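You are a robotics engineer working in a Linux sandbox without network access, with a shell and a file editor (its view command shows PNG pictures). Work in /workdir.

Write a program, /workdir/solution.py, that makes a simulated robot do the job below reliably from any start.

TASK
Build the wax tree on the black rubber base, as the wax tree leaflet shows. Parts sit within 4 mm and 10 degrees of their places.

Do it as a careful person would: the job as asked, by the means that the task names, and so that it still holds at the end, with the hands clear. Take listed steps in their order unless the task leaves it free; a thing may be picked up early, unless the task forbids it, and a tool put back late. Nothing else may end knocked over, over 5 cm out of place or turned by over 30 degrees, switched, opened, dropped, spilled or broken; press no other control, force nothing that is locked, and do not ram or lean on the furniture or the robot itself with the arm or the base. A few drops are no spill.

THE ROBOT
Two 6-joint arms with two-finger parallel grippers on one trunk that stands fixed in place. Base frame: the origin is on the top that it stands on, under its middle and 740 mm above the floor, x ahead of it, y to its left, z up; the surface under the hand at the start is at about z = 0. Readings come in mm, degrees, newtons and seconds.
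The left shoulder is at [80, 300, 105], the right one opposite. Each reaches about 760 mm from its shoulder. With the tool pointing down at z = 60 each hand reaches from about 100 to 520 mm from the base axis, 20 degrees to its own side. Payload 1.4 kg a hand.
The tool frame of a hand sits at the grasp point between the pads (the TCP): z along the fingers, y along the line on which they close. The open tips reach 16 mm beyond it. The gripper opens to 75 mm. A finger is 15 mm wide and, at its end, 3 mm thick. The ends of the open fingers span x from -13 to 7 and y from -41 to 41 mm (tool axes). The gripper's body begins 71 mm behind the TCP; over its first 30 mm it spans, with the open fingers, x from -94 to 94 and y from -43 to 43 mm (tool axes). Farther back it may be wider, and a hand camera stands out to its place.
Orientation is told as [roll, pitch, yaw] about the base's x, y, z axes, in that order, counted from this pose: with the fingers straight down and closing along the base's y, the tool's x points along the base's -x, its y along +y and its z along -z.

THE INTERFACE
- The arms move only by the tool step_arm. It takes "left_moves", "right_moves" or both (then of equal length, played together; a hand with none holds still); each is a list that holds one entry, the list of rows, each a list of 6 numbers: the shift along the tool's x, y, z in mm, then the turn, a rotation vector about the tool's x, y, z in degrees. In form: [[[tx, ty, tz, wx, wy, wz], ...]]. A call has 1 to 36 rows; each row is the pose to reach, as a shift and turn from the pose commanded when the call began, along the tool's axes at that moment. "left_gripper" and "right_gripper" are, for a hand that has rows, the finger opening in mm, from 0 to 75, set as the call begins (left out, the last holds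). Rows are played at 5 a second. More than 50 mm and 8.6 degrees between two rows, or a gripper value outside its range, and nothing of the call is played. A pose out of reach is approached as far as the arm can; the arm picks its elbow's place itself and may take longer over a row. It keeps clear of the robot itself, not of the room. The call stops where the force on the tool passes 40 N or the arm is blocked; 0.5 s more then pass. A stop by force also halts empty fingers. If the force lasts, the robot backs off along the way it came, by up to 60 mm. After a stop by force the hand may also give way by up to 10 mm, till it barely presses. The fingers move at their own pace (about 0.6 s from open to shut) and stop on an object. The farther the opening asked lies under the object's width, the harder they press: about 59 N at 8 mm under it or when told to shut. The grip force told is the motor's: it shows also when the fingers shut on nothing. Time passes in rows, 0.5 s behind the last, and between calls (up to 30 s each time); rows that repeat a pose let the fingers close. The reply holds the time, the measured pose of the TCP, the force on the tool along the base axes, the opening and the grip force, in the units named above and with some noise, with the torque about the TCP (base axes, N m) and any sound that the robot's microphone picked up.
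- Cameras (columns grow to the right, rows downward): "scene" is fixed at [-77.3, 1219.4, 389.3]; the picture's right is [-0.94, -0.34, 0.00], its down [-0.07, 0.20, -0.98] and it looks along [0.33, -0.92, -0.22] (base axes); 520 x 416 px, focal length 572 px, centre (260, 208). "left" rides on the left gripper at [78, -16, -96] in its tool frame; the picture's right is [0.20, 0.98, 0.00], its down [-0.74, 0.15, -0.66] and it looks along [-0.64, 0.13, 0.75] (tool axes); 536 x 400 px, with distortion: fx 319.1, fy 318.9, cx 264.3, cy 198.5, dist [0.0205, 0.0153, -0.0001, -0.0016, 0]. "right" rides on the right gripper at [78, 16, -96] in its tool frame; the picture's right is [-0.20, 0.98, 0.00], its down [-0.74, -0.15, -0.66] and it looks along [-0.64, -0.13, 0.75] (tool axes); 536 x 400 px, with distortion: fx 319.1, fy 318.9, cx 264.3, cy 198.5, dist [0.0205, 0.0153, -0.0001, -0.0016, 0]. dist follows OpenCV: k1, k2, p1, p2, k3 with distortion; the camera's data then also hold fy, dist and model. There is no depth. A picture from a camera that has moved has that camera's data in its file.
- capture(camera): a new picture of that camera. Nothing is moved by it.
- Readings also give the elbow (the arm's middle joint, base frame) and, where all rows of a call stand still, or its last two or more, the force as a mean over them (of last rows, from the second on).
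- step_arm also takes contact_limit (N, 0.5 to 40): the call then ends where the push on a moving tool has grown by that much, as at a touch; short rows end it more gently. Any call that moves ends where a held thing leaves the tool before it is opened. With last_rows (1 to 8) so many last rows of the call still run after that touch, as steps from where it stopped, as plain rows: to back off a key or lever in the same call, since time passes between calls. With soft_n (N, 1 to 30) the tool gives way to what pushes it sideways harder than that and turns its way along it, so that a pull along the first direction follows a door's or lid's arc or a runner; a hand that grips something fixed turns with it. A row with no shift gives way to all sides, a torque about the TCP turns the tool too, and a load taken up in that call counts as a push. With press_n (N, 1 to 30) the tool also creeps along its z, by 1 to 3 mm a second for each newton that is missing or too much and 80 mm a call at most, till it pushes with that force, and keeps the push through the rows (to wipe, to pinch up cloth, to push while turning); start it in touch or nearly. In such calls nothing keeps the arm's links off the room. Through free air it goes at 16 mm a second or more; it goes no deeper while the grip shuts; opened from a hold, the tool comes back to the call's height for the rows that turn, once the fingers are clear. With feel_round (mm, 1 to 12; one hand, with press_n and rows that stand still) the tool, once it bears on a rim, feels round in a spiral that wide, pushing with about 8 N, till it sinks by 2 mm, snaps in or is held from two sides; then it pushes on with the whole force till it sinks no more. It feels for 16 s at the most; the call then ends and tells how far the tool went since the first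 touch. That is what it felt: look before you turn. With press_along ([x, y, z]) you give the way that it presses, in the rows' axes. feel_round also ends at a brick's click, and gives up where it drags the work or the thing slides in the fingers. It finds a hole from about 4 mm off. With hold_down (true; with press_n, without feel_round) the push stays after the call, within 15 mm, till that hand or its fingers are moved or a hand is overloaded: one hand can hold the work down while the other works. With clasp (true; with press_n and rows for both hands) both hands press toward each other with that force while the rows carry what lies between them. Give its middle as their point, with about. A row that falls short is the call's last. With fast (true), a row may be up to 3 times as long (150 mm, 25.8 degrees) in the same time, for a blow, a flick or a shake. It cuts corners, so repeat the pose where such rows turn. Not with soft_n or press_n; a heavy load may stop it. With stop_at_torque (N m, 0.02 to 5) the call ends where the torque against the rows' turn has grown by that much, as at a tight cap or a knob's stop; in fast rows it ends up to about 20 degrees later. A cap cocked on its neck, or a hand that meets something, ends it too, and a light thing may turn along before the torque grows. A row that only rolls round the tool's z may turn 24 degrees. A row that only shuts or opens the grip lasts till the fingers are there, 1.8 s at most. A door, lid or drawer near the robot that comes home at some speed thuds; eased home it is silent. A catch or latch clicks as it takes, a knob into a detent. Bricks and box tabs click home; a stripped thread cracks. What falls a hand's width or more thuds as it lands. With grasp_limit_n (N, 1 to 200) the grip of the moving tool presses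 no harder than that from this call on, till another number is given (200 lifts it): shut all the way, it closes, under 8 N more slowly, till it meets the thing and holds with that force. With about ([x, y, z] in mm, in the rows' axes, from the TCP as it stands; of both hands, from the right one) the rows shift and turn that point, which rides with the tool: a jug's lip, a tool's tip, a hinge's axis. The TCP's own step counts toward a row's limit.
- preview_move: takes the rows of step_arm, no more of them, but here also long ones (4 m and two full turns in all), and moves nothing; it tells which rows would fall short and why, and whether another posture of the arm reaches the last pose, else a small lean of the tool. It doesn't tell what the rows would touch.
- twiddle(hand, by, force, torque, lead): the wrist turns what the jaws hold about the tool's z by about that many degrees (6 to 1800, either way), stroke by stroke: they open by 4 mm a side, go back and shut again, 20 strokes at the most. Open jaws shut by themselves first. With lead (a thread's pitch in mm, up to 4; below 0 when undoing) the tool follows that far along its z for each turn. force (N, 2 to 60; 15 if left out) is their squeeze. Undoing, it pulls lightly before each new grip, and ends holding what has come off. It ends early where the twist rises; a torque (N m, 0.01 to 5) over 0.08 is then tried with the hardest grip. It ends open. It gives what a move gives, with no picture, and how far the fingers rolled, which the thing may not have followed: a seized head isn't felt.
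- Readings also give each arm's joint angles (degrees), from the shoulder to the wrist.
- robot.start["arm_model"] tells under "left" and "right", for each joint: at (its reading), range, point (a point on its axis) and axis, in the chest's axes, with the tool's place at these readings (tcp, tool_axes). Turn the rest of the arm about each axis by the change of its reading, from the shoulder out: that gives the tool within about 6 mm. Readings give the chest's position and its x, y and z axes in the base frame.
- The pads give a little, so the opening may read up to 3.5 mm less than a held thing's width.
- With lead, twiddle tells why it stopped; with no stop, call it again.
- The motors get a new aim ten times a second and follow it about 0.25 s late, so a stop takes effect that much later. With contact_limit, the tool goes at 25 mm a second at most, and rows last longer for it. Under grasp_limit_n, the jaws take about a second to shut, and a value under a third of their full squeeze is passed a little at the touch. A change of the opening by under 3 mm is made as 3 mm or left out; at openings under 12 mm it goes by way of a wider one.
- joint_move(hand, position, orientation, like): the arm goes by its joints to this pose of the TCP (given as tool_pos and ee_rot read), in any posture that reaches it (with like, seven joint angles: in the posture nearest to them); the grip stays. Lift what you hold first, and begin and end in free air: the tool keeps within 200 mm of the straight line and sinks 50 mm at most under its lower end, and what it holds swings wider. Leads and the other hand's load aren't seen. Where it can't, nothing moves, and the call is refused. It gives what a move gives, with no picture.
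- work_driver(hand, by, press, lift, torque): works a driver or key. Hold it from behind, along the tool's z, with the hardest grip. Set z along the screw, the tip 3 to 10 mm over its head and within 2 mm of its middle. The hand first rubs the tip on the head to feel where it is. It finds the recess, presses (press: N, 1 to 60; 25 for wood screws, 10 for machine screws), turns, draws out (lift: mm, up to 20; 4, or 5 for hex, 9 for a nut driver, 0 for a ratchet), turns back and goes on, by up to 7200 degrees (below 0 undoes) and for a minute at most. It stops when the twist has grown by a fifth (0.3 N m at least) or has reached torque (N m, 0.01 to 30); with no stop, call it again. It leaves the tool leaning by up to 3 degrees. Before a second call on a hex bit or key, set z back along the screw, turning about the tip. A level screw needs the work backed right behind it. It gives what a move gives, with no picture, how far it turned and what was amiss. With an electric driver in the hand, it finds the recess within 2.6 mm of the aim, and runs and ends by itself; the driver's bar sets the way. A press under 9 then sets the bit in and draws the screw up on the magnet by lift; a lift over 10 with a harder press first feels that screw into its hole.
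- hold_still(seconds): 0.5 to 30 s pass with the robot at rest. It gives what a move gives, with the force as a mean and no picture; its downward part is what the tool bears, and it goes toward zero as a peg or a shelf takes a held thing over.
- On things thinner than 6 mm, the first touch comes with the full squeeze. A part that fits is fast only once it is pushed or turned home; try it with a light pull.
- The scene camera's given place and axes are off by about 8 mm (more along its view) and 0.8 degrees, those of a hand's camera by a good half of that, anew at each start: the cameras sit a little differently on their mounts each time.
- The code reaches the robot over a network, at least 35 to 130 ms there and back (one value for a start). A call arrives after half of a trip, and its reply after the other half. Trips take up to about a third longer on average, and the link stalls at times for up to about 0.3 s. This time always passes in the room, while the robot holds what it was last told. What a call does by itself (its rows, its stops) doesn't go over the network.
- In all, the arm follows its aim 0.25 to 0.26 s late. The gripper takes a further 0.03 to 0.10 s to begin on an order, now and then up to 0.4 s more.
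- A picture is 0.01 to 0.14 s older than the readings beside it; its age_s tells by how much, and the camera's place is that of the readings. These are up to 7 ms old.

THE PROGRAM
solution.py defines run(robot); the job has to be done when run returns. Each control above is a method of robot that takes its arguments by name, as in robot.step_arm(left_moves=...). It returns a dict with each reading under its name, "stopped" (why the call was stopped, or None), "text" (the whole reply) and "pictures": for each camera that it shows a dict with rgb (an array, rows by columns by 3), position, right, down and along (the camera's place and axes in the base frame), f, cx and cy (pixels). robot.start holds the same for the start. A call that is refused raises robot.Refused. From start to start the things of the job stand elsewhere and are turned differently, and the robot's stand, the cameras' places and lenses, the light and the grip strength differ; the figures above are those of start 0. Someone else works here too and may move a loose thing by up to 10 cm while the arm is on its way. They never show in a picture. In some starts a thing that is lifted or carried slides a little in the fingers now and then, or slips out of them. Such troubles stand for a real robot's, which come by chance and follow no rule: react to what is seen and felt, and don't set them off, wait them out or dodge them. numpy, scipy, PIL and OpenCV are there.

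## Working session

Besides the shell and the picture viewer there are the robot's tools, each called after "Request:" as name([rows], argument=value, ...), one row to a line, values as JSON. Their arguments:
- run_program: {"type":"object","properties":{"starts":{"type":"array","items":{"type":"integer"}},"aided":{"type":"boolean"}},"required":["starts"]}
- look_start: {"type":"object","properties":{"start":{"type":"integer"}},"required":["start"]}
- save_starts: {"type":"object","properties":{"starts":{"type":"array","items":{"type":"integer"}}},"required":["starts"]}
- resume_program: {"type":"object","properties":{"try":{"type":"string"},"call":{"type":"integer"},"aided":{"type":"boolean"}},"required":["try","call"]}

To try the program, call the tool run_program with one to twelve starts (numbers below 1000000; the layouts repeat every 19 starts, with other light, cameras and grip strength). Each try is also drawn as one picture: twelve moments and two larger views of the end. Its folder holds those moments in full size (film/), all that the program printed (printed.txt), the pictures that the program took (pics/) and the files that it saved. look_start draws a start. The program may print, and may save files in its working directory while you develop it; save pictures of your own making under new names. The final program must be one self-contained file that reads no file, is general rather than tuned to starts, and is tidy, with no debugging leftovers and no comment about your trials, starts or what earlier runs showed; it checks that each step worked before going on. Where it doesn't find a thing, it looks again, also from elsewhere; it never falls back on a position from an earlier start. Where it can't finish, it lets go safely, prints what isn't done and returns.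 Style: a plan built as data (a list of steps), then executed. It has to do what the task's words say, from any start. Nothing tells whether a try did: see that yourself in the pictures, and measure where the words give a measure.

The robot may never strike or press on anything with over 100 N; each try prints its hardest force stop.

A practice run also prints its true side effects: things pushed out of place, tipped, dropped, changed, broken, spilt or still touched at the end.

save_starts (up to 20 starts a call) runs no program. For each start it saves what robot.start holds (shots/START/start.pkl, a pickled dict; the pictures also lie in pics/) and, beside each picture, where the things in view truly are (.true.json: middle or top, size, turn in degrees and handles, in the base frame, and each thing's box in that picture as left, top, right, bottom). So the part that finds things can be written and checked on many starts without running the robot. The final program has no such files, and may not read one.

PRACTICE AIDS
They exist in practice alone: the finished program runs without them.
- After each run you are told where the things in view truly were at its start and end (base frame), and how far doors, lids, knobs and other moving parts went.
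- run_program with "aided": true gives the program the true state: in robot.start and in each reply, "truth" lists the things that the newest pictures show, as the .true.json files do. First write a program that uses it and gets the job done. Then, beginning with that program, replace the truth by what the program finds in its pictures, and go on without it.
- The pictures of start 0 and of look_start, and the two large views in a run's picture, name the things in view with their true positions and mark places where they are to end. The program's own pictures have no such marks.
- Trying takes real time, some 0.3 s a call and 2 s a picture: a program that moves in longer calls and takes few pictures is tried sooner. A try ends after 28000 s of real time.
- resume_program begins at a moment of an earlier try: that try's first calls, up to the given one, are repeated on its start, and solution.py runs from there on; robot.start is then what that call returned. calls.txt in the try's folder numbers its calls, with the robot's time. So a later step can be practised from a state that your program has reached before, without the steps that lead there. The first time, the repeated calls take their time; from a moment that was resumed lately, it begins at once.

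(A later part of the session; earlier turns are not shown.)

```bash
cd /workdir; ls; ls runs | tail -20; wc -l src/*.py; cat src/i_*.py
```

```text
dev
pics
runs
shots
solution.py
src
src_020
src_021
start0
v
x
019_start0
019_start4
019_start5
019_start6
019_start7
019_start8
020_start10
020_start11
020_start12
020_start13
020_start14
020_start9
021_start10
021_start12
021_start15
021_start16
021_start17
021_start9
022_start10
023_start10
  104 src/a_geometry.py
  168 src/b_shapes.py
  104 src/c_kinematics.py
  149 src/d_belief.py
  182 src/e_picture.py
  158 src/f_arm.py
  307 src/g_world.py
  221 src/h_pilot.py
  340 src/i_skills.py
  199 src/j_plan.py
 1932 total
# ---------------------------------------------------------------- picking and putting

Transfer = namedtuple('Transfer', 'cost arm thing grasp width seat', defaults=[None] * 5)
NO_TRANSFER = Transfer(np.inf)
Offset = namedtuple('Offset', 'beside height tilt twist')


def cheapest(transfers):
    return min(transfers, key=lambda transfer: transfer.cost, default=NO_TRANSFER)


class Seat(namedtuple('Seat', 'parent pose play datum', defaults=[180, None])):
    """Where a part belongs: a pose on another thing or on the table, and the twist that it may have there.
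    With a datum, the pose counts as if the parent were in line with that thing."""

    @property
    def fineness(self):
        """The twist to aim for."""
        return 0.3 + self.play / 4

    def place(self):
        below = self.parent.place() if self.parent else np.eye(4)
        twist = Seat(None, below).offset(self.datum).twist if self.datum else 0
        return below @ turn(twist * Z) @ self.pose

    def turns(self, thing):
        """The seats in which a thing looks as it does in this one; if it sits there already, the nearest alone."""
        seats = [self._replace(pose=self.pose @ turn(yaw * Z)) for yaw in range(0, 360, thing.kind.period or 20)]
        if self.parent and thing.parent is self.parent:
            return [min(seats, key=lambda seat: norm(seat.pose - thing.pose))]
        return seats

    def offset(self, thing):
        pose = inv(self.place()) @ thing.place()
        return Offset(norm(pose[:2, 3]), pose[2, 3], lean(pose), wrap(heading(pose[:3, 0]), thing.kind.period or 1))

    def distance(self, thing):
        return norm(self.offset(thing))

    def holds(self, thing):
        """Whether a thing sits within 4 mm and 10 degrees, as far as the eye can tell."""
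        beside, height, tilt, twist = self.offset(thing)
        return np.hypot(beside, height) < 4 and np.hypot(tilt, twist) < 11


class Fitter(Pilot):
    """Takes parts and sets them into their seats."""

    ROOM_TO_PICK, ROOM_ON_TREE = 24, 12  # how much wider than a part the fingers open
    SQUEEZE, TOUCH = 30, 4  # N
    CREEP = [0.2, 0.05, 0.2, 0.4, 1, 0.4]  # how a part may shift between the pads as it is pulled or pushed

    def hold_costs(self, arm, poses, opening, balls):
        """How awkward it is to work in each pose; infinite where it can't be done."""
        joints = arm.solve(poses)
        costs, left = np.full(poses.shape[:-2], np.inf), leeway(joints)
        can = left > 4
        if can.any():
            clear, corners = self.clearance(arm, joints[can], opening, balls, False), self.corners(arm, joints[can], opening, False)
            body, scrape = carry(poses[can], HAND.points)[..., 2].min(1), (self.ground.height(corners) - corners[..., 2]).max(1)
            wants = np.maximum([9 - clear, 40 - body, scrape, 25 - self.room(corners), 80 - joints[can][:, 2]], 0)
            cost = (30 / left[can] + [1 / 3, 1 / 60, 1 / 3, 1 / 15, 1 / 150] @ wants ** 2
                    + 3 * (norm(poses[can][:, :3, 3] - arm.stand[:3, 3], axis=1) / 400) ** 4)
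            costs[can] = np.where((clear > 1) & (body > 2), cost, np.inf)
        return costs

    def gape(self, thing, width):
        return width + (self.ROOM_ON_TREE if thing.parent else self.ROOM_TO_PICK)

    @staticmethod
    def grasps(kind, grip, place):
        """The tool's poses on a part for one of its grips, with the tips off the ground, and how awkward each is."""
        choices = grid(grip.headings, range(-60, 76, 5) if lean(place) < 30 else range(-120, 121, 3))
        poses = place @ grasp_pose(grip.height, *choices.T)
        tips = carry(poses, grid((-7, 7), (-grip.width / 2 - 12, grip.width / 2 + 12), [15.3]))[..., 2].min(1)
        heights = carry(place, kind.shape.points)[:, 2]
        rise = np.maximum(heights.min() + min(0.13 * np.ptp(heights), 3) - tips, 0)
        poses[:, 2, 3] += rise
        good = np.abs(poses[:, 2, 1]) < 0.2
        return inv(place) @ poses[good], (grip.cost + rise + np.minimum(((choices[:, 1] - 22) / 14) ** 2, 25))[good]

    def transfers(self, thing, place, seats, grips=None):
        """For each seat the easiest way to get a thing into it from a place with one grasp."""
        best, balls = [NO_TRANSFER] * len(seats), self.obstacles([thing])
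        for arm, grip in itertools.product(self.arms, grips or thing.kind.grips):
            grasps, costs = self.grasps(thing.kind, grip, place)
            for tried in thing.tries:
                costs += 8 * np.exp(-((grasps - tried)[:, :3, :3] ** 2).sum((1, 2)) * 2)
            if len(grasps):
                costs += self.hold_costs(arm, place @ grasps, self.gape(thing, grip.width), balls)
            can = np.isfinite(costs)
            if can.any():
                best = [cheapest([rival, self.delivery(arm, thing, grasps[can], costs[can], grip.width, seat, balls)])
                        for rival, seat in zip(best, seats)]
        return best

    def delivery(self, arm, thing, grasps, costs, width, seat, balls):
        """The best of some grasps for working at a seat."""
        turns = seat.turns(thing)
        poses = np.array([turned.place() for turned in turns])[:, None] @ grasps
        costs = costs + self.hold_costs(arm, poses, width + self.ROOM_ON_TREE, balls)
        way, grasp = np.unravel_index(costs.argmin(), costs.shape)
        return Transfer(costs.min(), arm, thing, grasps[grasp], width, turns[way])

    def rests(self, thing, pose):
        """Seats on free spots of the table that have a thing as in a pose, but at all headings."""
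        balls, shape = self.obstacles([thing] + self.borne(thing)), thing.kind.shape
        pose = shift(-np.r_[carry(pose, shape.middle)[:2], carry(pose, shape.points)[:, 2].min()]) @ pose
        points, seats = Ground.POINTS, []
        space = np.min([self.ground.margins, self.room(points[:, None]) - 40,
                        (cdist(points, balls[:, :3]) - balls[:, 3]).min(1)], axis=0) - shape.radius
        merits = np.minimum(space, 40) - np.abs(points[:, 0] - 320) / 8 - norm(points - thing.middle(), axis=1) / 20
        for _ in range(4):
            if space.max() > 8:
                spot = points[space > 8][merits[space > 8].argmax()]
                seats += [Seat(None, shift(spot) @ turn(yaw * Z) @ pose) for yaw in range(0, 360, 30)]
                space[norm(points - spot, axis=1) < 100] = 0
        return seats

    def relay(self, thing, seats):
        """The transfer to the place on the table from which a thing is best brought to one of its seats."""
        firsts = self.transfers(thing, thing.place(), self.rests(thing, thing.place()))
        return cheapest(first._replace(cost=first.cost + cheapest(self.transfers(thing, first.seat.pose, seats)).cost)
                        for first in firsts if first.cost < np.inf)

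    def servo(self, arm, look, goal, point, tolerance, patience=30):
        """Nudges an arm till `look()` shows it in the posture `goal()`. The tolerance widens as the tries go by."""
        for tries in range(patience):
            look()
            rates = arm.strictness(point, tolerance)
            error = norm(rates @ (goal() - arm.joints))
            if error > 12 and tries > 3:
                break
            if error < 1.3 + 1.5 * tries / patience or not arm.mend(goal(), rates):
                return
        raise Trouble(f'the {arm.side} hand does not come to rest at its goal')

    def confirm(self, arms, *things):
        """Looks with some arms, makes sure that their pictures do not speak against some things, and gives all that they show."""
        judged, seen = [], []
        for arm in arms:
            verdicts = self.look(arm, steady=seen)
            judged += verdicts
            seen += filter(verdicts.get, verdicts)
        for thing in things:
            if thing not in seen and (thing in judged or thing not in self.things):
                raise Trouble(f'the {thing.name} is not where it should be')
        return seen

    def eye(self, arms, target, *things):
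        """Like `confirm`, but the target, or some of the stack that it belongs to, has to be seen."""
        if not any(seen.stack()[-1] is target.stack()[-1] for seen in self.confirm(arms, target, *things)):
            self.judge(target.stack()[-1], False, arms[0].camera.place()[:3, 3])
            raise Trouble(f'the {target.name} is not in sight')

    def shake(self, thing):
        """Allows for what a touch may have done to a thing and to all below it."""
        for each in thing.stack():
            each.loosen(self.jolt(each) * (0.05 if each.parent else 0.005))

    def approach(self, arm, thing, grasp, width):
        """Brings the open fingers down round a thing."""
        def goal(height):
            return raised(arm.solve(thing.place() @ grasp), height)

        thing.tries.append(grasp)
        self.travel(arm, goal(65), self.gape(thing, width))
        for look, height in (self.confirm, 32), (self.eye, 3):
            look([arm], thing)
            arm.glide(goal(height), pace=0.6)

    def seize(self, arm, thing, grasp, width):
        """Shuts the fingers on the thing between them; on the tree it does so gently."""
        self.servo(arm, lambda: self.confirm([arm], thing), lambda: arm.solve(thing.place() @ grasp), PINCH,
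                   [0.4, 0.4, 1.5, 0.8, 0.8, 2] if thing.parent else [0.9, 0.9, 1.5, 2, 2, 3])
        arm.grip(0, grasp_limit_n=self.TOUCH if thing.parent else self.SQUEEZE)
        self.shake(thing)
        if not width - 4 < arm.opening < width + 4:
            arm.grip(self.gape(thing, width))
            raise Trouble(f'the fingers did not close on the {thing.name}')
        thing.attach(arm.tool)
        arm.held, arm.deliveries = thing, 0
        thing.loosen(self.slide(thing, [0.4, 1.2, 0.4, 2, 1.5, 3]))
        self.confirm([arm], thing)

    def pick(self, arm, thing, grasp, width):
        seated = bool(thing.parent)
        self.approach(arm, thing, grasp, width)
        self.seize(arm, thing, grasp, width)
        if seated:
            arm.grip(0, grasp_limit_n=self.SQUEEZE)
        arm.lift(55)
        thing.loosen(self.slide(thing, self.CREEP))
        self.confirm([arm], thing)

    def straighten(self, arm, thing, grasp, width, seat):
        """Turns a part in its seat till it is in line, unless a close look shows that it is."""
        self.approach(arm, thing, grasp, width)
        self.confirm([arm], thing)
        if abs(seat.offset(thing).twist) > seat.play:
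            (self.square if thing.kind.foot else self.turn_back)(arm, thing, grasp, width, seat)
        self.leave([arm], thing)

    def square(self, arm, thing, grasp, width, seat):
        """Lets the pads bring a pattern into line without gripping it."""
        self.servo(arm, lambda: self.look(arm), lambda: arm.solve(seat.place() @ grasp), PINCH, [0.6, 0.6, 1.5, 1.5, 1.5, 1.5])
        for opening in width + 4, width, width + 4, self.gape(thing, width):
            arm.grip(opening, grasp_limit_n=self.TOUCH)
        thing.pose = seat.pose
        thing.loosen(2 * self.jolt(thing))

    def turn_back(self, arm, thing, grasp, width, seat):
        self.seize(arm, thing, grasp, width)
        place = shift(Z / 2) @ seat.place()
        with suppress(Trouble):
            self.servo(arm, lambda: self.look(arm), lambda: arm.solve(place @ inv(thing.pose)), thing.pose[:3, 3],
                       [0.5, 0.5, 1, 0.6, 0.6, seat.fineness])
        self.release(arm, seat)

    def deliver(self, arm, seats):
        """Brings the held thing to the easiest of some seats. If this grasp is no good for that, it goes on the table."""
        thing = arm.held

        def best(choices):
            return cheapest(self.delivery(arm, thing, inv(thing.pose)[None], 0, arm.opening, seat, self.obstacles(self.load(arm)))
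                            for seat in choices)

        arm.deliveries += 1
        transfer = best(seats if arm.deliveries < 4 else [])
        if transfer.cost == np.inf and arm.deliveries > 1:
            transfer = best(self.rests(thing, np.eye(4)))
        if transfer.cost == np.inf and arm.deliveries > 1:
            transfer = best(self.rests(thing, thing.place()))
        if transfer.cost == np.inf:
            raise Trouble(f'the {thing.name} sits badly in the hand')
        if transfer.seat.parent:
            self.put(arm, transfer.seat)
        else:
            self.lay(arm, transfer.seat)

    def release(self, arm, seat):
        """Lets go in two stages, so that the part sinks into its seat between the pads."""
        thing = arm.held
        for opening in arm.opening + np.array([3.3, self.ROOM_ON_TREE]):
            arm.grip(opening)
        arm.held = None
        thing.attach(seat.parent)
        thing.pose = shift((seat.pose - thing.pose)[2, 3] * Z) @ thing.pose
        thing.loosen(variance([0.3, 0.3, 2, 3, 3, 3] if seat.parent else [1.5, 1.5, 1.5, 3, 3, 3]))

    def leave(self, arms, thing):
        """Takes the first arm's open hand off a part on the tree, and sees how the part sits."""
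        self.shake(thing.parent)
        self.confirm(arms)
        arms[0].lift(50)
        self.shake(thing)
        for below in thing.stack()[1:-1]:
            below.come_to_rest()
        self.eye(arms, thing.parent, thing)

    def lose(self, arm, seats):
        """Gives up the thing that has left a hand. If it was over a seat, it is looked for there first."""
        thing, arm.held = arm.held, None
        for seat in sorted(seats, key=lambda seat: seat.distance(thing))[:1]:
            if seat.offset(thing).beside < 5:
                thing.attach(seat.parent)
                thing.pose, thing.misses = seat.pose, [Z]
                return
        self.forget(thing)

    def lay(self, arm, seat):
        """Lays the held thing down on the table."""
        self.travel(arm, raised(arm.solve(seat.pose @ inv(arm.held.pose)), 45))
        self.look(arm)
        arm.glide(raised(arm.solve(seat.pose @ inv(arm.held.pose)), 2), pace=0.4, straight=True)
        self.release(arm, seat)
        arm.lift(55)
        self.look(arm)

    def put(self, arm, seat):
        """Lines the held part up over its seat, lowers it well into it, and lets go. The tree is loose and bears no push."""
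        thing, depth = arm.held, arm.held.kind.depth

        def tip():
            return thing.pose[:3, 3]

        def entry():
            return arm.solve(seat.place() @ shift((depth - 1) * Z) @ inv(thing.pose))

        def gap():
            """How far over the rim the part is lined up; the longer the arm's lever, the more its nudges stray."""
            return max(arm.rates(tip())[2, 1] ** 2 / 12, 3)

        def hover(extra=0):
            return entry() + SHOULDER * (1 + gap() + extra) / arm.rates(tip())[2, 1]

        def height():
            return seat.offset(thing).height

        def look():
            self.eye(eyes, seat.parent, thing)

        def feel():
            thing.loosen(self.slide(thing, self.CREEP))
            self.shake(seat.parent)
            look()

        def enter():
            self.servo(arm, look, hover, tip(), [0.25, 0.25, gap() / 2, 1.3, 1.3, seat.fineness])
            above = arm.joints
            for _ in range(3):
                arm.sink(tip(), height() - depth + 4.2)
                feel()
                beside = seat.offset(thing).beside
                if height() < depth - 2.5 and beside < 2.5:
                    return True
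                if beside > (0.9 if height() > depth - 1.2 else 2.5):
                    break
            arm.nudge((above - arm.joints) * SHOULDER)
            feel()
            return False

        self.travel(arm, raised(entry(), 45))
        self.confirm([arm], thing, seat.parent)
        eyes = [arm] + self.watch(arm, carry(seat.place(), (depth + 5) * Z), entry())
        look()
        arm.glide(hover(gap()), pace=0.6, straight=True)
        if not any(enter() for _ in range(4)):
            raise Trouble(f'the {thing.name} does not find its seat')
        for force in [] if thing.kind.foot else [0, 2, 6]:
            if height() < 3.5:
                break
            way = arm.rates(tip())[:3, 1]
            if not force and (height() - 2) * norm(way[:2]) < -way[2]:
                arm.sink(tip(), height() - 2)
            else:
                arm.press(raised(arm.joints, 1 - height()), tip(), force)
            feel()
        self.release(arm, seat)
        self.leave(eyes, thing)
```

```bash
cd /workdir; cat src/j_*.py
```

```text
# ---------------------------------------------------------------- the job

Step = namedtuple('Step', 'title part count level seats play')
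Step.__doc__ = """Sets some parts of one kind. The seats are poses on the part of the trunk at that level, where the base is
at 0. A part that is twisted by more than the play gets straightened."""

CUPS = [spoke @ shift([0, CUP_CIRCLE, 3.4]) for spoke in SPOKES]
PLAN = [
    Step('set the sprue button into the base', 'button', 1, 0, [shift(8.1 * Z)], 60),
    Step('set the first wheel on the button', 'wheel', 1, 1, [shift(30 * Z) @ turn(yaw * Z) for yaw in range(0, 72, 6)], 8),
    Step('set the rings into the first wheel', 'ring', 5, 2, CUPS, 6.3),
    Step('set the second wheel on the first', 'wheel', 1, 2, [shift(46 * Z)], 2.5),
    Step('set the crescents into the second wheel', 'crescent', 5, 3, CUPS, 6.3),
    Step('set the third wheel on the second', 'wheel', 1, 3, [shift(46 * Z)], 2.5),
    Step('set the drops into the third wheel', 'drop', 5, 4, CUPS, 6.8),
    Step('set the star on top', 'star', 1, 4, [shift(46 * Z) @ spoke for spoke in SPOKES], 6),
]


class Builder(Fitter):
    """Works through a plan, and sets right what goes wrong on the way."""

    AWKWARD = 90  # a transfer that costs more may be better made by way of the table
    SPARE_TRIES = 25

    def __init__(self, robot, plan):
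        super().__init__(robot)
        self.plan, self.touch_ups = plan, Counter()

    def trunk(self):
        """The base and the parts that are stacked on its axis, from below."""
        bases = sorted(self.loose('base'), key=lambda base: (len(self.borne(base)), len(base.sights)))[-1:]
        parts = [thing for base in bases for thing in self.borne(base) if not thing.kind.foot]
        return bases + sorted(parts, key=lambda thing: len(thing.stack()))

    def seats(self, step):
        """A step's seats. All along the trunk they are in line with the first wheel."""
        trunk = self.trunk()
        return [Seat(parent, pose, step.play, trunk[2] if step.count == 1 and step.level > 2 else None)
                for parent in trunk[step.level:][:1] for pose in step.seats]

    def cover(self, step):
        """The parts of the trunk that lie over a step's parts."""
        return self.trunk()[step.level + 1 + (step.count == 1):]

    def sitting(self, step):
        """The parts that a step has set so far, with their seats."""
        seats = self.seats(step)
        return {thing: min(seats, key=lambda seat: seat.distance(thing))
                for thing in self.things if seats and thing.parent is seats[0].parent and thing.name == step.part}

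    def free(self, step):
        taken = self.sitting(step).values()
        return [seat for seat in self.seats(step) if len(taken) < step.count and not any(seat.pose is each.pose for each in taken)]

    def holds(self, step):
        return sum(seat.holds(thing) for thing, seat in self.sitting(step).items()) == step.count

    def askew(self, step):
        """The parts of a step that are to be set right. Small faults are worth two tries, and no taking apart."""
        def faulty(beside, height, _, twist):
            return max(beside, height) > 2.5 or abs(twist) > step.play

        return [thing for thing, seat in self.sitting(step).items()
                if not seat.holds(thing) or faulty(*seat.offset(thing)) and self.touch_ups[thing] < 2 and not self.cover(step)]

    def supply(self, step):
        """The parts off the tree that may serve in a step. A wheel that bears patterns belongs to their tier."""
        patterns = [each.part for each in self.plan if each.level == step.level + 1]
        things = [thing for thing in self.things if thing.name == step.part and thing.proven and not thing.stack()[1:]]
        return ([thing for thing in things if any(each.name in patterns for each in self.borne(thing))]
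                or [thing for thing in things if not self.borne(thing)])

    def missing(self, steps):
        """What has yet to be found for some steps."""
        wanted = Counter(['base'] + [step.part for step in steps for _ in range(step.count)])
        return wanted - Counter(thing.name for thing in self.things if thing.proven and (thing.parent or not thing.misses))

    def outlook(self, step, seat):
        """How awkward the patterns of the later steps will be if this step's part goes into a seat."""
        cost = 0
        for later in self.plan:
            if later.count > 1 and self.loose(later.part):
                parts = sorted(self.loose(later.part), key=lambda thing: thing.pose[0, 3])
                thing, tier = parts[len(parts) // 2], seat.pose @ shift(46 * (later.level - step.level - 1) * Z)
                transfers = self.transfers(thing, thing.pose, [Seat(seat.parent, tier @ pose) for pose in later.seats])
                cost += sum(min(transfer.cost, 60) ** 2 / 30 for transfer in transfers)
        return cost

    def choose(self, step, things, seats):
        """The next transfer: the easiest where there is a choice, and the hardest first where all have to be made."""
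        table = [self.transfers(thing, thing.place(), seats) for thing in things]
        by_seat, by_thing = ([best for best in map(cheapest, rows) if best.cost < self.AWKWARD] for rows in (zip(*table), table))
        if not by_seat:
            return cheapest(sum(table, []) + [self.relay(thing, seats) for thing in things])
        if step.count > 1:
            return max(by_seat + by_thing, key=lambda transfer: transfer.cost)
        return min(by_seat, key=lambda transfer: transfer.cost + (len(by_seat) > 1 and self.outlook(step, transfer.seat)))

    def next_transfer(self, step):
        """Takes off what covers a step's seats, or else brings a part, or else sets one right."""
        for top in self.cover(step)[-1:]:
            return cheapest(self.transfers(top, top.place(), self.rests(top, np.eye(4))))
        if len(self.sitting(step)) < step.count:
            return self.choose(step, self.supply(step), self.free(step))
        return cheapest(self.transfers(thing, thing.place(), [self.sitting(step)[thing]])[0] for thing in self.askew(step))

    def places_for(self, thing, steps):
        return [seat for step in steps if thing in self.supply(step) and not self.cover(step) for seat in self.free(step)]

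    def advance(self, steps):
        """Makes the next move that some steps need. Tells whether they need none."""
        due = [step for step in steps if not self.holds(step)][:1]
        for arm in self.arms:
            if arm.held:
                self.deliver(arm, self.places_for(arm.held, due))
                return False
        for step in due or steps[::-1]:
            cost, arm, thing, grasp, width, seat = self.next_transfer(step) if due or self.askew(step) else NO_TRANSFER
            if cost < (np.inf if due else self.AWKWARD):
                beside, height, _, twist = seat.offset(thing)
                self.touch_ups[thing] += not due
                if seat.parent and max(beside, abs(height)) < 2.5 and abs(twist) > step.play:
                    self.straighten(arm, thing, grasp, width, seat)
                else:
                    self.pick(arm, thing, grasp, width)
                    self.deliver(arm, [seat])
                return False
        for step in due:
            raise Trouble(f'no way is seen to {step.title}')
        return True

    def recover(self):
        """Gets the hands clear after a mishap, and feels whether they still hold anything."""
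        for arm in self.arms:
            if arm.held:
                arm.grip(0)
                arm.held.loosen(self.jolt(arm.held))
                if arm.opening < 2:
                    self.lose(arm, self.places_for(arm.held, self.plan))
            balls = self.obstacles(self.load(arm))
            if self.clearance(arm, arm.joints[None], arm.opening, balls)[0] < 15 or arm.tool.place()[2, 3] < 70:
                arm.lift(45)
            self.look(arm, explore=True)

    def persist(self, action, tries):
        """Repeats an action till it succeeds, and recovers from its troubles. Tells whether it did."""
        troubled = False
        for _ in range(tries):
            try:
                if troubled:
                    troubled = False
                    self.recover()
                if action():
                    return True
            except (Trouble, self.robot.Refused) as trouble:
                print(f'Trying again: {trouble}.')
                troubled = True
        return False

    def take_stock(self):
        self.survey(lambda: self.loose('leaflet') and not self.missing(self.plan))
        return not self.missing(self.plan)

    def do(self, steps):
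        """Does the last of some steps, and sees to it that the earlier ones still hold."""
        def attempt():
            self.survey(lambda: not self.missing(steps))
            return self.advance(steps)

        return self.persist(attempt, steps[-1].count + self.SPARE_TRIES)

    def withdraw(self):
        """Puts down what a hand still holds, and folds the arms."""
        for arm in self.arms:
            if arm.held:
                self.deliver(arm, [])
            self.travel(arm, TUCKED)
        return True

    def build(self):
        """Gives the steps that are not done."""
        for arm in self.arms:
            arm.settle()
            self.look(arm, explore=True)
        self.persist(self.take_stock, 3)
        for count in range(1, len(self.plan) + 1):
            if not self.do(self.plan[:count]):
                break
        self.persist(self.withdraw, 4)
        return [step for step in self.plan if not self.holds(step)]


def run(robot):
    undone = Builder(robot, PLAN).build()
    for step in undone:
        print(f'Not done: {step.title}.')
    if not undone:
        print('The wax tree stands as the leaflet shows it.')
```

```bash
cd /workdir; cat src/a_*.py src/b_*.py src/c_*.py
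```

```text
"""Builds the wax tree on the rubber base.

The arms are soft and their readings are off by degrees, so all is done by eye: the outlines of the parts are fitted in
the hand cameras' pictures, one Kalman filter holds the parts' poses and the arms' errors, and a hand is nudged until the
part that it holds is seen to be in place. Lengths are in mm, angles in degrees.
"""
import itertools
from collections import Counter, namedtuple
from contextlib import suppress

import cv2
import numpy as np
from scipy.linalg import block_diag
from scipy.sparse.csgraph import dijkstra
from scipy.spatial import ConvexHull
from scipy.spatial.distance import cdist
from scipy.spatial.transform import Rotation


class Trouble(Exception):
    """A step did not work out."""


# ---------------------------------------------------------------- geometry

X, Y, Z = np.eye(3)
RAD = np.pi / 180
norm, inv = np.linalg.norm, np.linalg.inv


def unit(v):
    return v / np.maximum(norm(v, axis=-1, keepdims=True), 1e-9)


def wrap(angle, period=360):
    return (angle + period / 2) % period - period / 2


def heading(v):
    return np.arctan2(v[..., 1], v[..., 0]) / RAD


def shift(v):
    T = np.eye(4)
    T[:3, 3] = v
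    return T


def turn(v):
    """The pose for a rotation vector, or a stack of poses for many."""
    v = np.asarray(v, float) * RAD
    T = np.zeros(v.shape[:-1] + (4, 4))
    T[..., :3, :3], T[..., 3, 3] = cv2.Rodrigues(v)[0] if v.ndim == 1 else Rotation.from_rotvec(v).as_matrix(), 1
    return T


def motion(six):
    """The pose for a shift and a rotation vector."""
    T = turn(six[3:])
    T[:3, 3] = six[:3]
    return T


def six_of(T):
    return np.concatenate([T[..., :3, 3], Rotation.from_matrix(T[..., :3, :3]).as_rotvec() / RAD], axis=-1)


def carry(T, points):
    """Points moved by a pose, or by each pose of a stack."""
    if T.ndim == 2:
        return points @ T[:3, :3].T + T[:3, 3]
    return points @ T[:, :3, :3].transpose(0, 2, 1) + T[:, None, :3, 3]


def adjoint(T):
    """Takes a small motion told in the frame T into the frame that T is told in."""
    R, (x, y, z) = T[:3, :3], T[:3, 3]
    A = np.zeros((6, 6))
    A[:3, :3] = A[3:, 3:] = R
    A[:3, 3:] = np.array([[0, -z, y], [z, 0, -x], [-y, x, 0]]) @ R * RAD
    return A


def lean(T):
    """Angle between a pose's z and the z of its frame."""
    return np.arccos(np.clip(T[..., 2, 2], -1, 1)) / RAD


def variance(sigmas):
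    return np.diag(np.square(sigmas, dtype=float))


def shift_variance(way):
    return np.pad(np.outer(way, way), (0, 3))


def level_variance(T, sigmas):
    """The covariance in the axes of T for deviations that are told along the table's axes."""
    back = block_diag(T[:3, :3].T, T[:3, :3].T)
    return back @ variance(sigmas) @ back.T


def grid(*axes):
    return np.array(list(itertools.product(*axes)), float)
# ---------------------------------------------------------------- solids

class Shape:
    """A solid made of convex pieces, each given by its corners."""

    def __init__(self, pieces):
        self.points = np.vstack(pieces)
        bounds = np.cumsum([0] + [len(piece) for piece in pieces])
        self.pieces = [slice(a, b) for a, b in zip(bounds, bounds[1:])]
        planes, ends, sides = [], [], []
        for piece in self.pieces:
            hull = ConvexHull(self.points[piece])
            normals = hull.equations[:, :3]
            face, other = np.repeat(np.arange(len(normals)), 3), hull.neighbors.ravel()
            crease = (face < other) & ((normals[face] * normals[other]).sum(1) < 1 - 1e-7)
            ends.append(hull.simplices[:, [[1, 2], [0, 2], [0, 1]]].reshape(-1, 2)[crease] + piece.start)
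            sides.append(np.stack([normals[face[crease]], normals[other[crease]]], 1))
            planes.append(np.unique(hull.equations.round(5), axis=0))
        self.ends, self.sides = np.vstack(ends), np.vstack(sides)
        self.planes = np.vstack(planes).astype(np.float32)
        self.first_planes = np.cumsum([0] + [len(p) for p in planes[:-1]])
        self.middle = (self.points.min(0) + self.points.max(0)) / 2
        self.radius = norm(self.points - self.middle, axis=1).max()

    def hit(self, eye, rays):
        """How far each ray goes from the eye till it meets the solid."""
        reach = np.full(len(rays), np.inf)
        to = self.middle - eye
        near = to @ to - (rays @ to) ** 2 < self.radius ** 2
        if near.any():
            rate = self.planes[:, :3] @ rays[near].T.astype(np.float32)
            rate[rate == 0] = 1e-9
            t = -(self.planes @ np.r_[eye, 1]).astype(np.float32)[:, None] / rate
            enter = np.maximum.reduceat(np.where(rate < 0, t, 0), self.first_planes)
            leave = np.minimum.reduceat(np.where(rate > 0, t, np.inf), self.first_planes)
            reach[near] = np.where(enter < leave, enter, np.inf).min(0)
        return reach

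    def outline(self, eye, step):
        """Points on the pieces' outlines, `step` radians apart as the eye sees them, and their outward normals."""
        a, b = self.points[self.ends[:, 0]], self.points[self.ends[:, 1]]
        on = (self.sides * (a - eye)[:, None]).sum(2).prod(1) < 0
        a, b = a[on], b[on]
        across = np.cross(unit(a - eye), unit(b - eye))
        outward = unit(across) * np.sign((across * self.sides[on].sum(1)).sum(1))[:, None]
        length = norm(across, axis=1)
        total = np.cumsum(length)
        at = np.arange(step / 2, length.sum() - 1e-9, step)
        i = np.searchsorted(total, at)
        share = ((total[i] - at) / length[i])[:, None]
        return a[i] * share + b[i] * (1 - share), outward[i]

    def wire(self, step):
        """Points along all edges, no farther apart than a step."""
        points = [np.linspace(a, b, 2 + int(norm(a - b) / step)) for a, b in self.points[self.ends]]
        return np.unique(np.vstack(points).round(3), axis=0)

    def distance(self, points):
        """A lower bound of each point's distance from the solid."""
        beyond = self.planes[:, :3] @ points.T.astype(np.float32) + self.planes[:, 3:]
        return np.min([piece.max(0) for piece in np.split(beyond, self.first_planes[1:])], axis=0)


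def lathe(profile, sides=20):
    angles = np.arange(sides) * 2 * np.pi / sides
    widen = 1 + (np.pi / sides) ** 2 / 6
    return np.array([[widen * r * np.cos(a), widen * r * np.sin(a), z] for r, z in profile for a in angles])


def slab(polygon, half):
    return np.array([[x, y, z] for x, z in polygon for y in (-half, half)])


def bevelled(outer, inner, half, bevel):
    return np.vstack([slab(outer, half - bevel), slab(inner, half)])


def arc(radius, height, angles):
    return np.c_[radius * np.sin(np.radians(angles)), height - radius * np.cos(np.radians(angles))]


def band(outer, inner, half, bevel):
    inset = unit(outer - inner) * bevel
    pairs = [slice(i, i + 2) for i in range(len(outer) - 1)]
    return [bevelled(np.r_[outer[p], inner[p]], np.r_[(outer - inset)[p], (inner + inset)[p]], half, bevel) for p in pairs]


# ---------------------------------------------------------------- the kit
# A part's frame has its origin at the part's lower end and its z upward along the tree; flat parts lie in its x-z plane.

Kind = namedtuple('Kind', 'colour shape balls period foot lying grips depth')
Grip = namedtuple('Grip', 'height width headings cost')
Kind.__doc__ = """balls: spheres that wrap it; period: the turn after which it looks the same (0: round); foot: its height
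where it is kept; lying: its tilts and rolls when it has fallen over; depth: how far it slides into or onto its seat."""

SPOKES = [turn(72 * k * Z) for k in range(5)]
CUP_CIRCLE = 31
ALL_ROUND = range(0, 360, 10)
SHEET = shift(44.5 * Z) @ turn(-60 * Y)  # the leaflet is told by the black disc in its lower right corner
SHEET_CORNERS = carry(SHEET, np.array([(-51, -85, 0), (251, -85, 0), (251, 335, 0), (-51, 335, 0)]))
LEAFLET = Shape([np.r_[SHEET_CORNERS, grid([168], (-85, 335), [0])]])


def peg(top):
    return lathe([(5, top - 12), (5, top - 1.5), (3.7, top)])


def stem(top):
    return lathe([(1.5, 0), (2.05, 0.7), (2.05, top)], 12)


def wheel_pieces():
    cup = lathe([(5, 0), (5, 12.4)], 16) + CUP_CIRCLE * Y
    spoke = carry(turn(-90 * X), lathe([(2.75, 7), (2.75, 28)], 12)) + 3 * Z
    return [lathe([(9.5, 0), (9.5, 46)], 28), peg(57)] + [carry(T, piece) for T in SPOKES for piece in (cup, spoke)]


def ring_pieces():
    angles = np.linspace(0, 360, 21)
    head = bevelled(grid((-5.56, 5.56), (34.94, 37.56)), grid((-5.15, 5.15), (35.35, 37.15)), 4.18, 0.41)
    return [stem(15.8), head] + band(arc(11.05, 25.84, angles), arc(8.73, 25.84, angles), 3.02, 0.69)


def crescent_pieces():
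    span = np.linspace(-1, 1, 13)
    return [stem(15.7)] + band(arc(11.51, 26.2, 110.9 * span), arc(7.49, 27.56, 102.5 * span), 2.91, 0.31)


def drop_pieces():
    side = [(6.79, 18.4), (8.6, 24.52), (7.15, 27.83)]
    polygon = np.array([(0, 14.17), (0, 37.74)] + side + [(-x, z) for x, z in side])
    return [stem(16.2), bevelled(polygon, polygon - 0.5 * unit(polygon - [0, 24]), 2.93, 0.5)]


def star_pieces():
    rays = [slab(np.r_[arc(16.6, 30.1, [a]), arc(7.5, 30.1, [a - 36, a + 36, a + 180])], 2.9) for a in range(180, 540, 72)]
    return [lathe([(9.5, 0), (9.5, 15.2)], 28), lathe([(4, 14), (4, 30)], 12)] + rays


def mirrored(balls):
    return np.array([(side * x, 0, z, radius) for x, z, radius in balls for side in ((-1, 1) if x else (0,))], float)


def pattern(colour, pieces, balls, face_height, widest_height, width):
    grips = [Grip(face_height, 6, (0, 180), 0), Grip(widest_height, width, (90, 270), 8)]
    return Kind(colour, Shape(pieces), mirrored(balls + [(0, 3, 3), (0, 10, 4)]), 180, 5, [(90, 0), (71, 90)], grips, 9)


KINDS = {
    'base': Kind('black', Shape([lathe([(55.2, 0), (55.2, 18)], 64), lathe([(14, 17), (9, 26)])]),
                 np.array([(0, 0, 15, 12)] + [(x, y, 7, 13) for x, y in arc(45, 0, range(0, 360, 24))]), 0, 0, [], [], 0),
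    'leaflet': Kind('black', Shape([carry(SHEET, lathe([(34.5, 0), (34.5, 0.1)], 48))]),
                    np.c_[np.vstack(np.linspace(SHEET_CORNERS[:3], SHEET_CORNERS[1:], 9)), [8] * 27], 360, 0, [], [], 0),
    'button': Kind('red', Shape([lathe([(3.8, 0), (4.95, 1.4), (4.95, 19)]), lathe([(9.5, 18), (9.5, 30)], 28), peg(41)]),
                   mirrored([(0, 6, 6.5), (0, 24, 11), (0, 36, 6)]), 0, 0, [(90, 0)],
                   [Grip(25, 19, ALL_ROUND, 0), Grip(32, 19, ALL_ROUND, 8)], 18),
    'wheel': Kind('red', Shape(wheel_pieces()),
                  np.array([(0, 0, z, 10.5) for z in (9, 19, 29, 40)] + [(0, 0, 52, 6)]
                           + [(*carry(T, CUP_CIRCLE * Y + 6 * Z), 7.5) for T in SPOKES]), 72, 0, [(120, 0)],
                  [Grip(34, 19, ALL_ROUND, 0), Grip(44, 19, ALL_ROUND, 5)], 11),
    'star': Kind('pink', Shape(star_pieces()), mirrored([(0, 8, 11), (6, 22, 7), (9, 33, 7), (0, 41, 6)]), 180, 0,
                 [(90, 0), (97, 35), (97, -35)],
                 [Grip(29, 7, (0, 180), 0), Grip(9, 19, (-22, 22, 158, 202), 8), Grip(33, 30, (90, 270), 20)], 11),
    'ring': pattern('blue', ring_pieces(), [(5.5, 21, 6), (5.5, 32, 6)], 28, 25.8, 22),
    'crescent': pattern('green', crescent_pieces(), [(8, 26, 5), (4, 19, 5)], 21.5, 26, 23),
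    'drop': pattern('yellow', drop_pieces(), [(4, 23, 5.5), (0, 32, 5.5)], 25, 24.5, 17),
}
BOARD = Shape([grid((-15, 15), (-15, 15), (0, 15.5))])  # the bit of its board round a pattern's stem
# ---------------------------------------------------------------- the arms' build
# Joints, from the foot out: swing, shoulder, elbow, wrist pitch, wrist side, roll.

FEET = {'left': (60, 300, 0), 'right': (60, -300, 0)}
LOWEST, HIGHEST = np.array([-145, -85, 25, -88, -88, -118]), np.array([145, 115, 173, 88, 88, 118])
STIFFNESS = np.array([80, 80, 80, 10, 10, 10]) * RAD  # N m for a degree
SWING, SHOULDER = np.eye(6)[:2]
FINGERS_DOWN = np.diag([-1.0, 1, -1, 1])
PINCH = np.array([-1, 0, 9])  # the point between the pads that holds a part


def finger(side):
    """A finger with its pad at y = 0, from sections of (front z, back x, back z, inner and outer y at front and back)."""
    sections = [(14.79, -5.99, 14.79, -0.36, 2.92, -0.36, 3.07), (-11.83, -30.14, -11.83, 0.91, 7.63, 0.91, 7.36),
                (-52.33, -82.61, -69.66, 2.84, 24.46, 3.67, 32.03), (-55, -80, -60, 2.97, 25.4, 3.2, 12)]
    corners = [[(6.4, a, z), (6.4, b, z), (x, c, back), (x, d, back)] for z, x, back, a, b, c, d in sections]
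    return Shape([np.array(a + b) * [1, side, 1] for a, b in zip(corners, corners[1:])])


FINGERS = {side: finger(side) for side in (-1, 1)}
PALM = Shape([slab([(9, -58), (-94, -69), (-94, -100), (9, -100)], 56)])
HAND = Shape([PALM.points, grid((60, 104), (-30, 30), (-84, -122)), grid((-120, 0), (-40, 40), (-100, -200))])
SELF_BALLS = np.array([(x, side * y, z, r) for side in (-1, 1)  # the robot keeps these off the axes of its own links
                       for x, y, z, r in [(84, 14, -115, 53), (-14, 45, -77, 62), (-4, 44, -6, 46)]])


def forward(joints):
    """The tool's pose in the frame of the foot, and the places of shoulder, elbow and the two wrist joints."""
    swing, shoulder, elbow, pitch, side, roll = np.moveaxis(np.radians(joints), -1, 0)[..., None]
    out, across = np.cos(swing) * X + np.sin(swing) * Y, np.cos(swing) * Y - np.sin(swing) * X

    def way(angle):
        return np.sin(angle) * out + np.cos(angle) * Z

    wrist, level = way(shoulder + elbow + pitch), way(shoulder + elbow + pitch + np.pi / 2)
    links = [105.05 * Z + 20 * out, 264 * way(shoulder), 252.24 * way(shoulder + elbow - 13.76 * RAD), 74 * wrist]
    knots = np.cumsum(np.stack(links, -2), -2)
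    z, sideways = np.cos(side) * wrist + np.sin(side) * across, np.cos(side) * across - np.sin(side) * wrist
    x, y = np.cos(roll) * level + np.sin(roll) * sideways, np.cos(roll) * sideways - np.sin(roll) * level
    T = np.zeros(x.shape[:-1] + (4, 4))
    T[..., :3, :] = np.stack([x, y, z, knots[..., 3, :] + 44 * x + 166.3 * z], -1)
    T[..., 3, 3] = 1
    return T, knots


def inverse(T):
    """The joints for tool poses in the frame of the foot; for a pose too far away the elbow is outside its range."""
    x, z = T[..., :3, 0], T[..., :3, 2]
    centre = T[..., :3, 3] - 44 * x - 166.3 * z - 105.05 * Z
    out = unit(centre * [1, 1, 0])
    across = np.cross(Z, out)
    slope = np.arctan2((z * out).sum(-1), z[..., 2]) % (2 * np.pi)
    level = np.cos(slope)[..., None] * out - np.sin(slope)[..., None] * Z
    roll = np.arctan2((x * np.cross(z, level)).sum(-1), (x * level).sum(-1))
    far, high = (centre * out).sum(-1) - 74 * np.sin(slope) - 20, centre[..., 2] - 74 * np.cos(slope)
    cosine = (far ** 2 + high ** 2 - 264 ** 2 - 252.24 ** 2) / (2 * 264 * 252.24)
    bend = np.arccos(np.clip(cosine, -1, 1))
    shoulder = np.arctan2(far, high) - np.arctan2(252.24 * np.sin(bend), 264 + 252.24 * cosine)
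    elbow = bend + 13.76 * RAD
    side = np.arcsin(np.clip((z * across).sum(-1), -1, 1))
    return np.stack([heading(out) * RAD, shoulder, elbow, slope - shoulder - elbow, side, roll], -1) / RAD


def leeway(joints):
    """About how many degrees are left till a joint's range ends or the hand meets its own arm."""
    T, knots = forward(joints)
    balls = np.einsum('...ij,kj->...ki', T[..., :3, :3], SELF_BALLS[:, :3]) + T[..., None, :3, 3] - knots[..., :1, :]
    left = np.minimum(joints - LOWEST, HIGHEST - joints).min(-1)
    for link, girth in (knots[..., 1:2, :] - knots[..., :1, :], 0), (-knots[..., :1, :], 11):
        along = np.clip((balls * link).sum(-1) / (link * link).sum(-1), 0, 1)[..., None]
        left = np.minimum(left, (norm(balls - along * link, axis=-1) - SELF_BALLS[:, 3] - girth).min(-1) / 3)
    return left


def jacobian(joints):
    """The tool's motion in its own axes for a degree of each joint."""
    T = forward(joints + 0.01 * np.eye(7, 6, -1))[0]
    return six_of(inv(T[0]) @ T[1:]).T / 0.01


def weight_torque(joints):
    T, knots = forward(joints + 0.01 * np.eye(7, 6, -1))
    energy = 9.81e-3 * (knots[..., 2] @ [0.7, 1.2, 0.725, 0.625] + 0.75 * T[:, 2] @ [-40, 0, -95, 1])
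    return (energy[1:] - energy[0]) / (0.01 * RAD)


def friction(joints):
    """By how many degrees each joint trails its aim, as it turns backward and as it turns forward."""
    load = weight_torque(joints) / STIFFNESS
    return np.array([0.45, 0.48, 0.5, 0.78, 0.66, 0.78]) + 0.15 * np.abs(load) + np.outer([-0.025, 0.025], load)


def raised(joints, height):
    """The joints that have the pads higher up; the hand tips as far as it must to get there."""
    pinch = forward(joints)[0] @ shift(PINCH)
    across = carry(turn(joints[0] * Z), Y) @ pinch[:3, :3]
    tips = np.arange(-30, 31, 2)
    options = inverse(shift(height * Z) @ pinch @ turn(np.outer(tips, across)) @ shift(-PINCH))
    return options[np.argmax(np.minimum(leeway(options), 3) - np.abs(tips) / 100)]


def grasp_pose(height, yaw, tilt):
    """The tool's pose when it pinches an upright axis at a height; a positive tilt lowers the camera."""
    return shift(height * Z) @ turn(np.multiply.outer(yaw, Z)) @ turn(np.multiply.outer(tilt, -Y)) @ FINGERS_DOWN @ shift(-PINCH)
```

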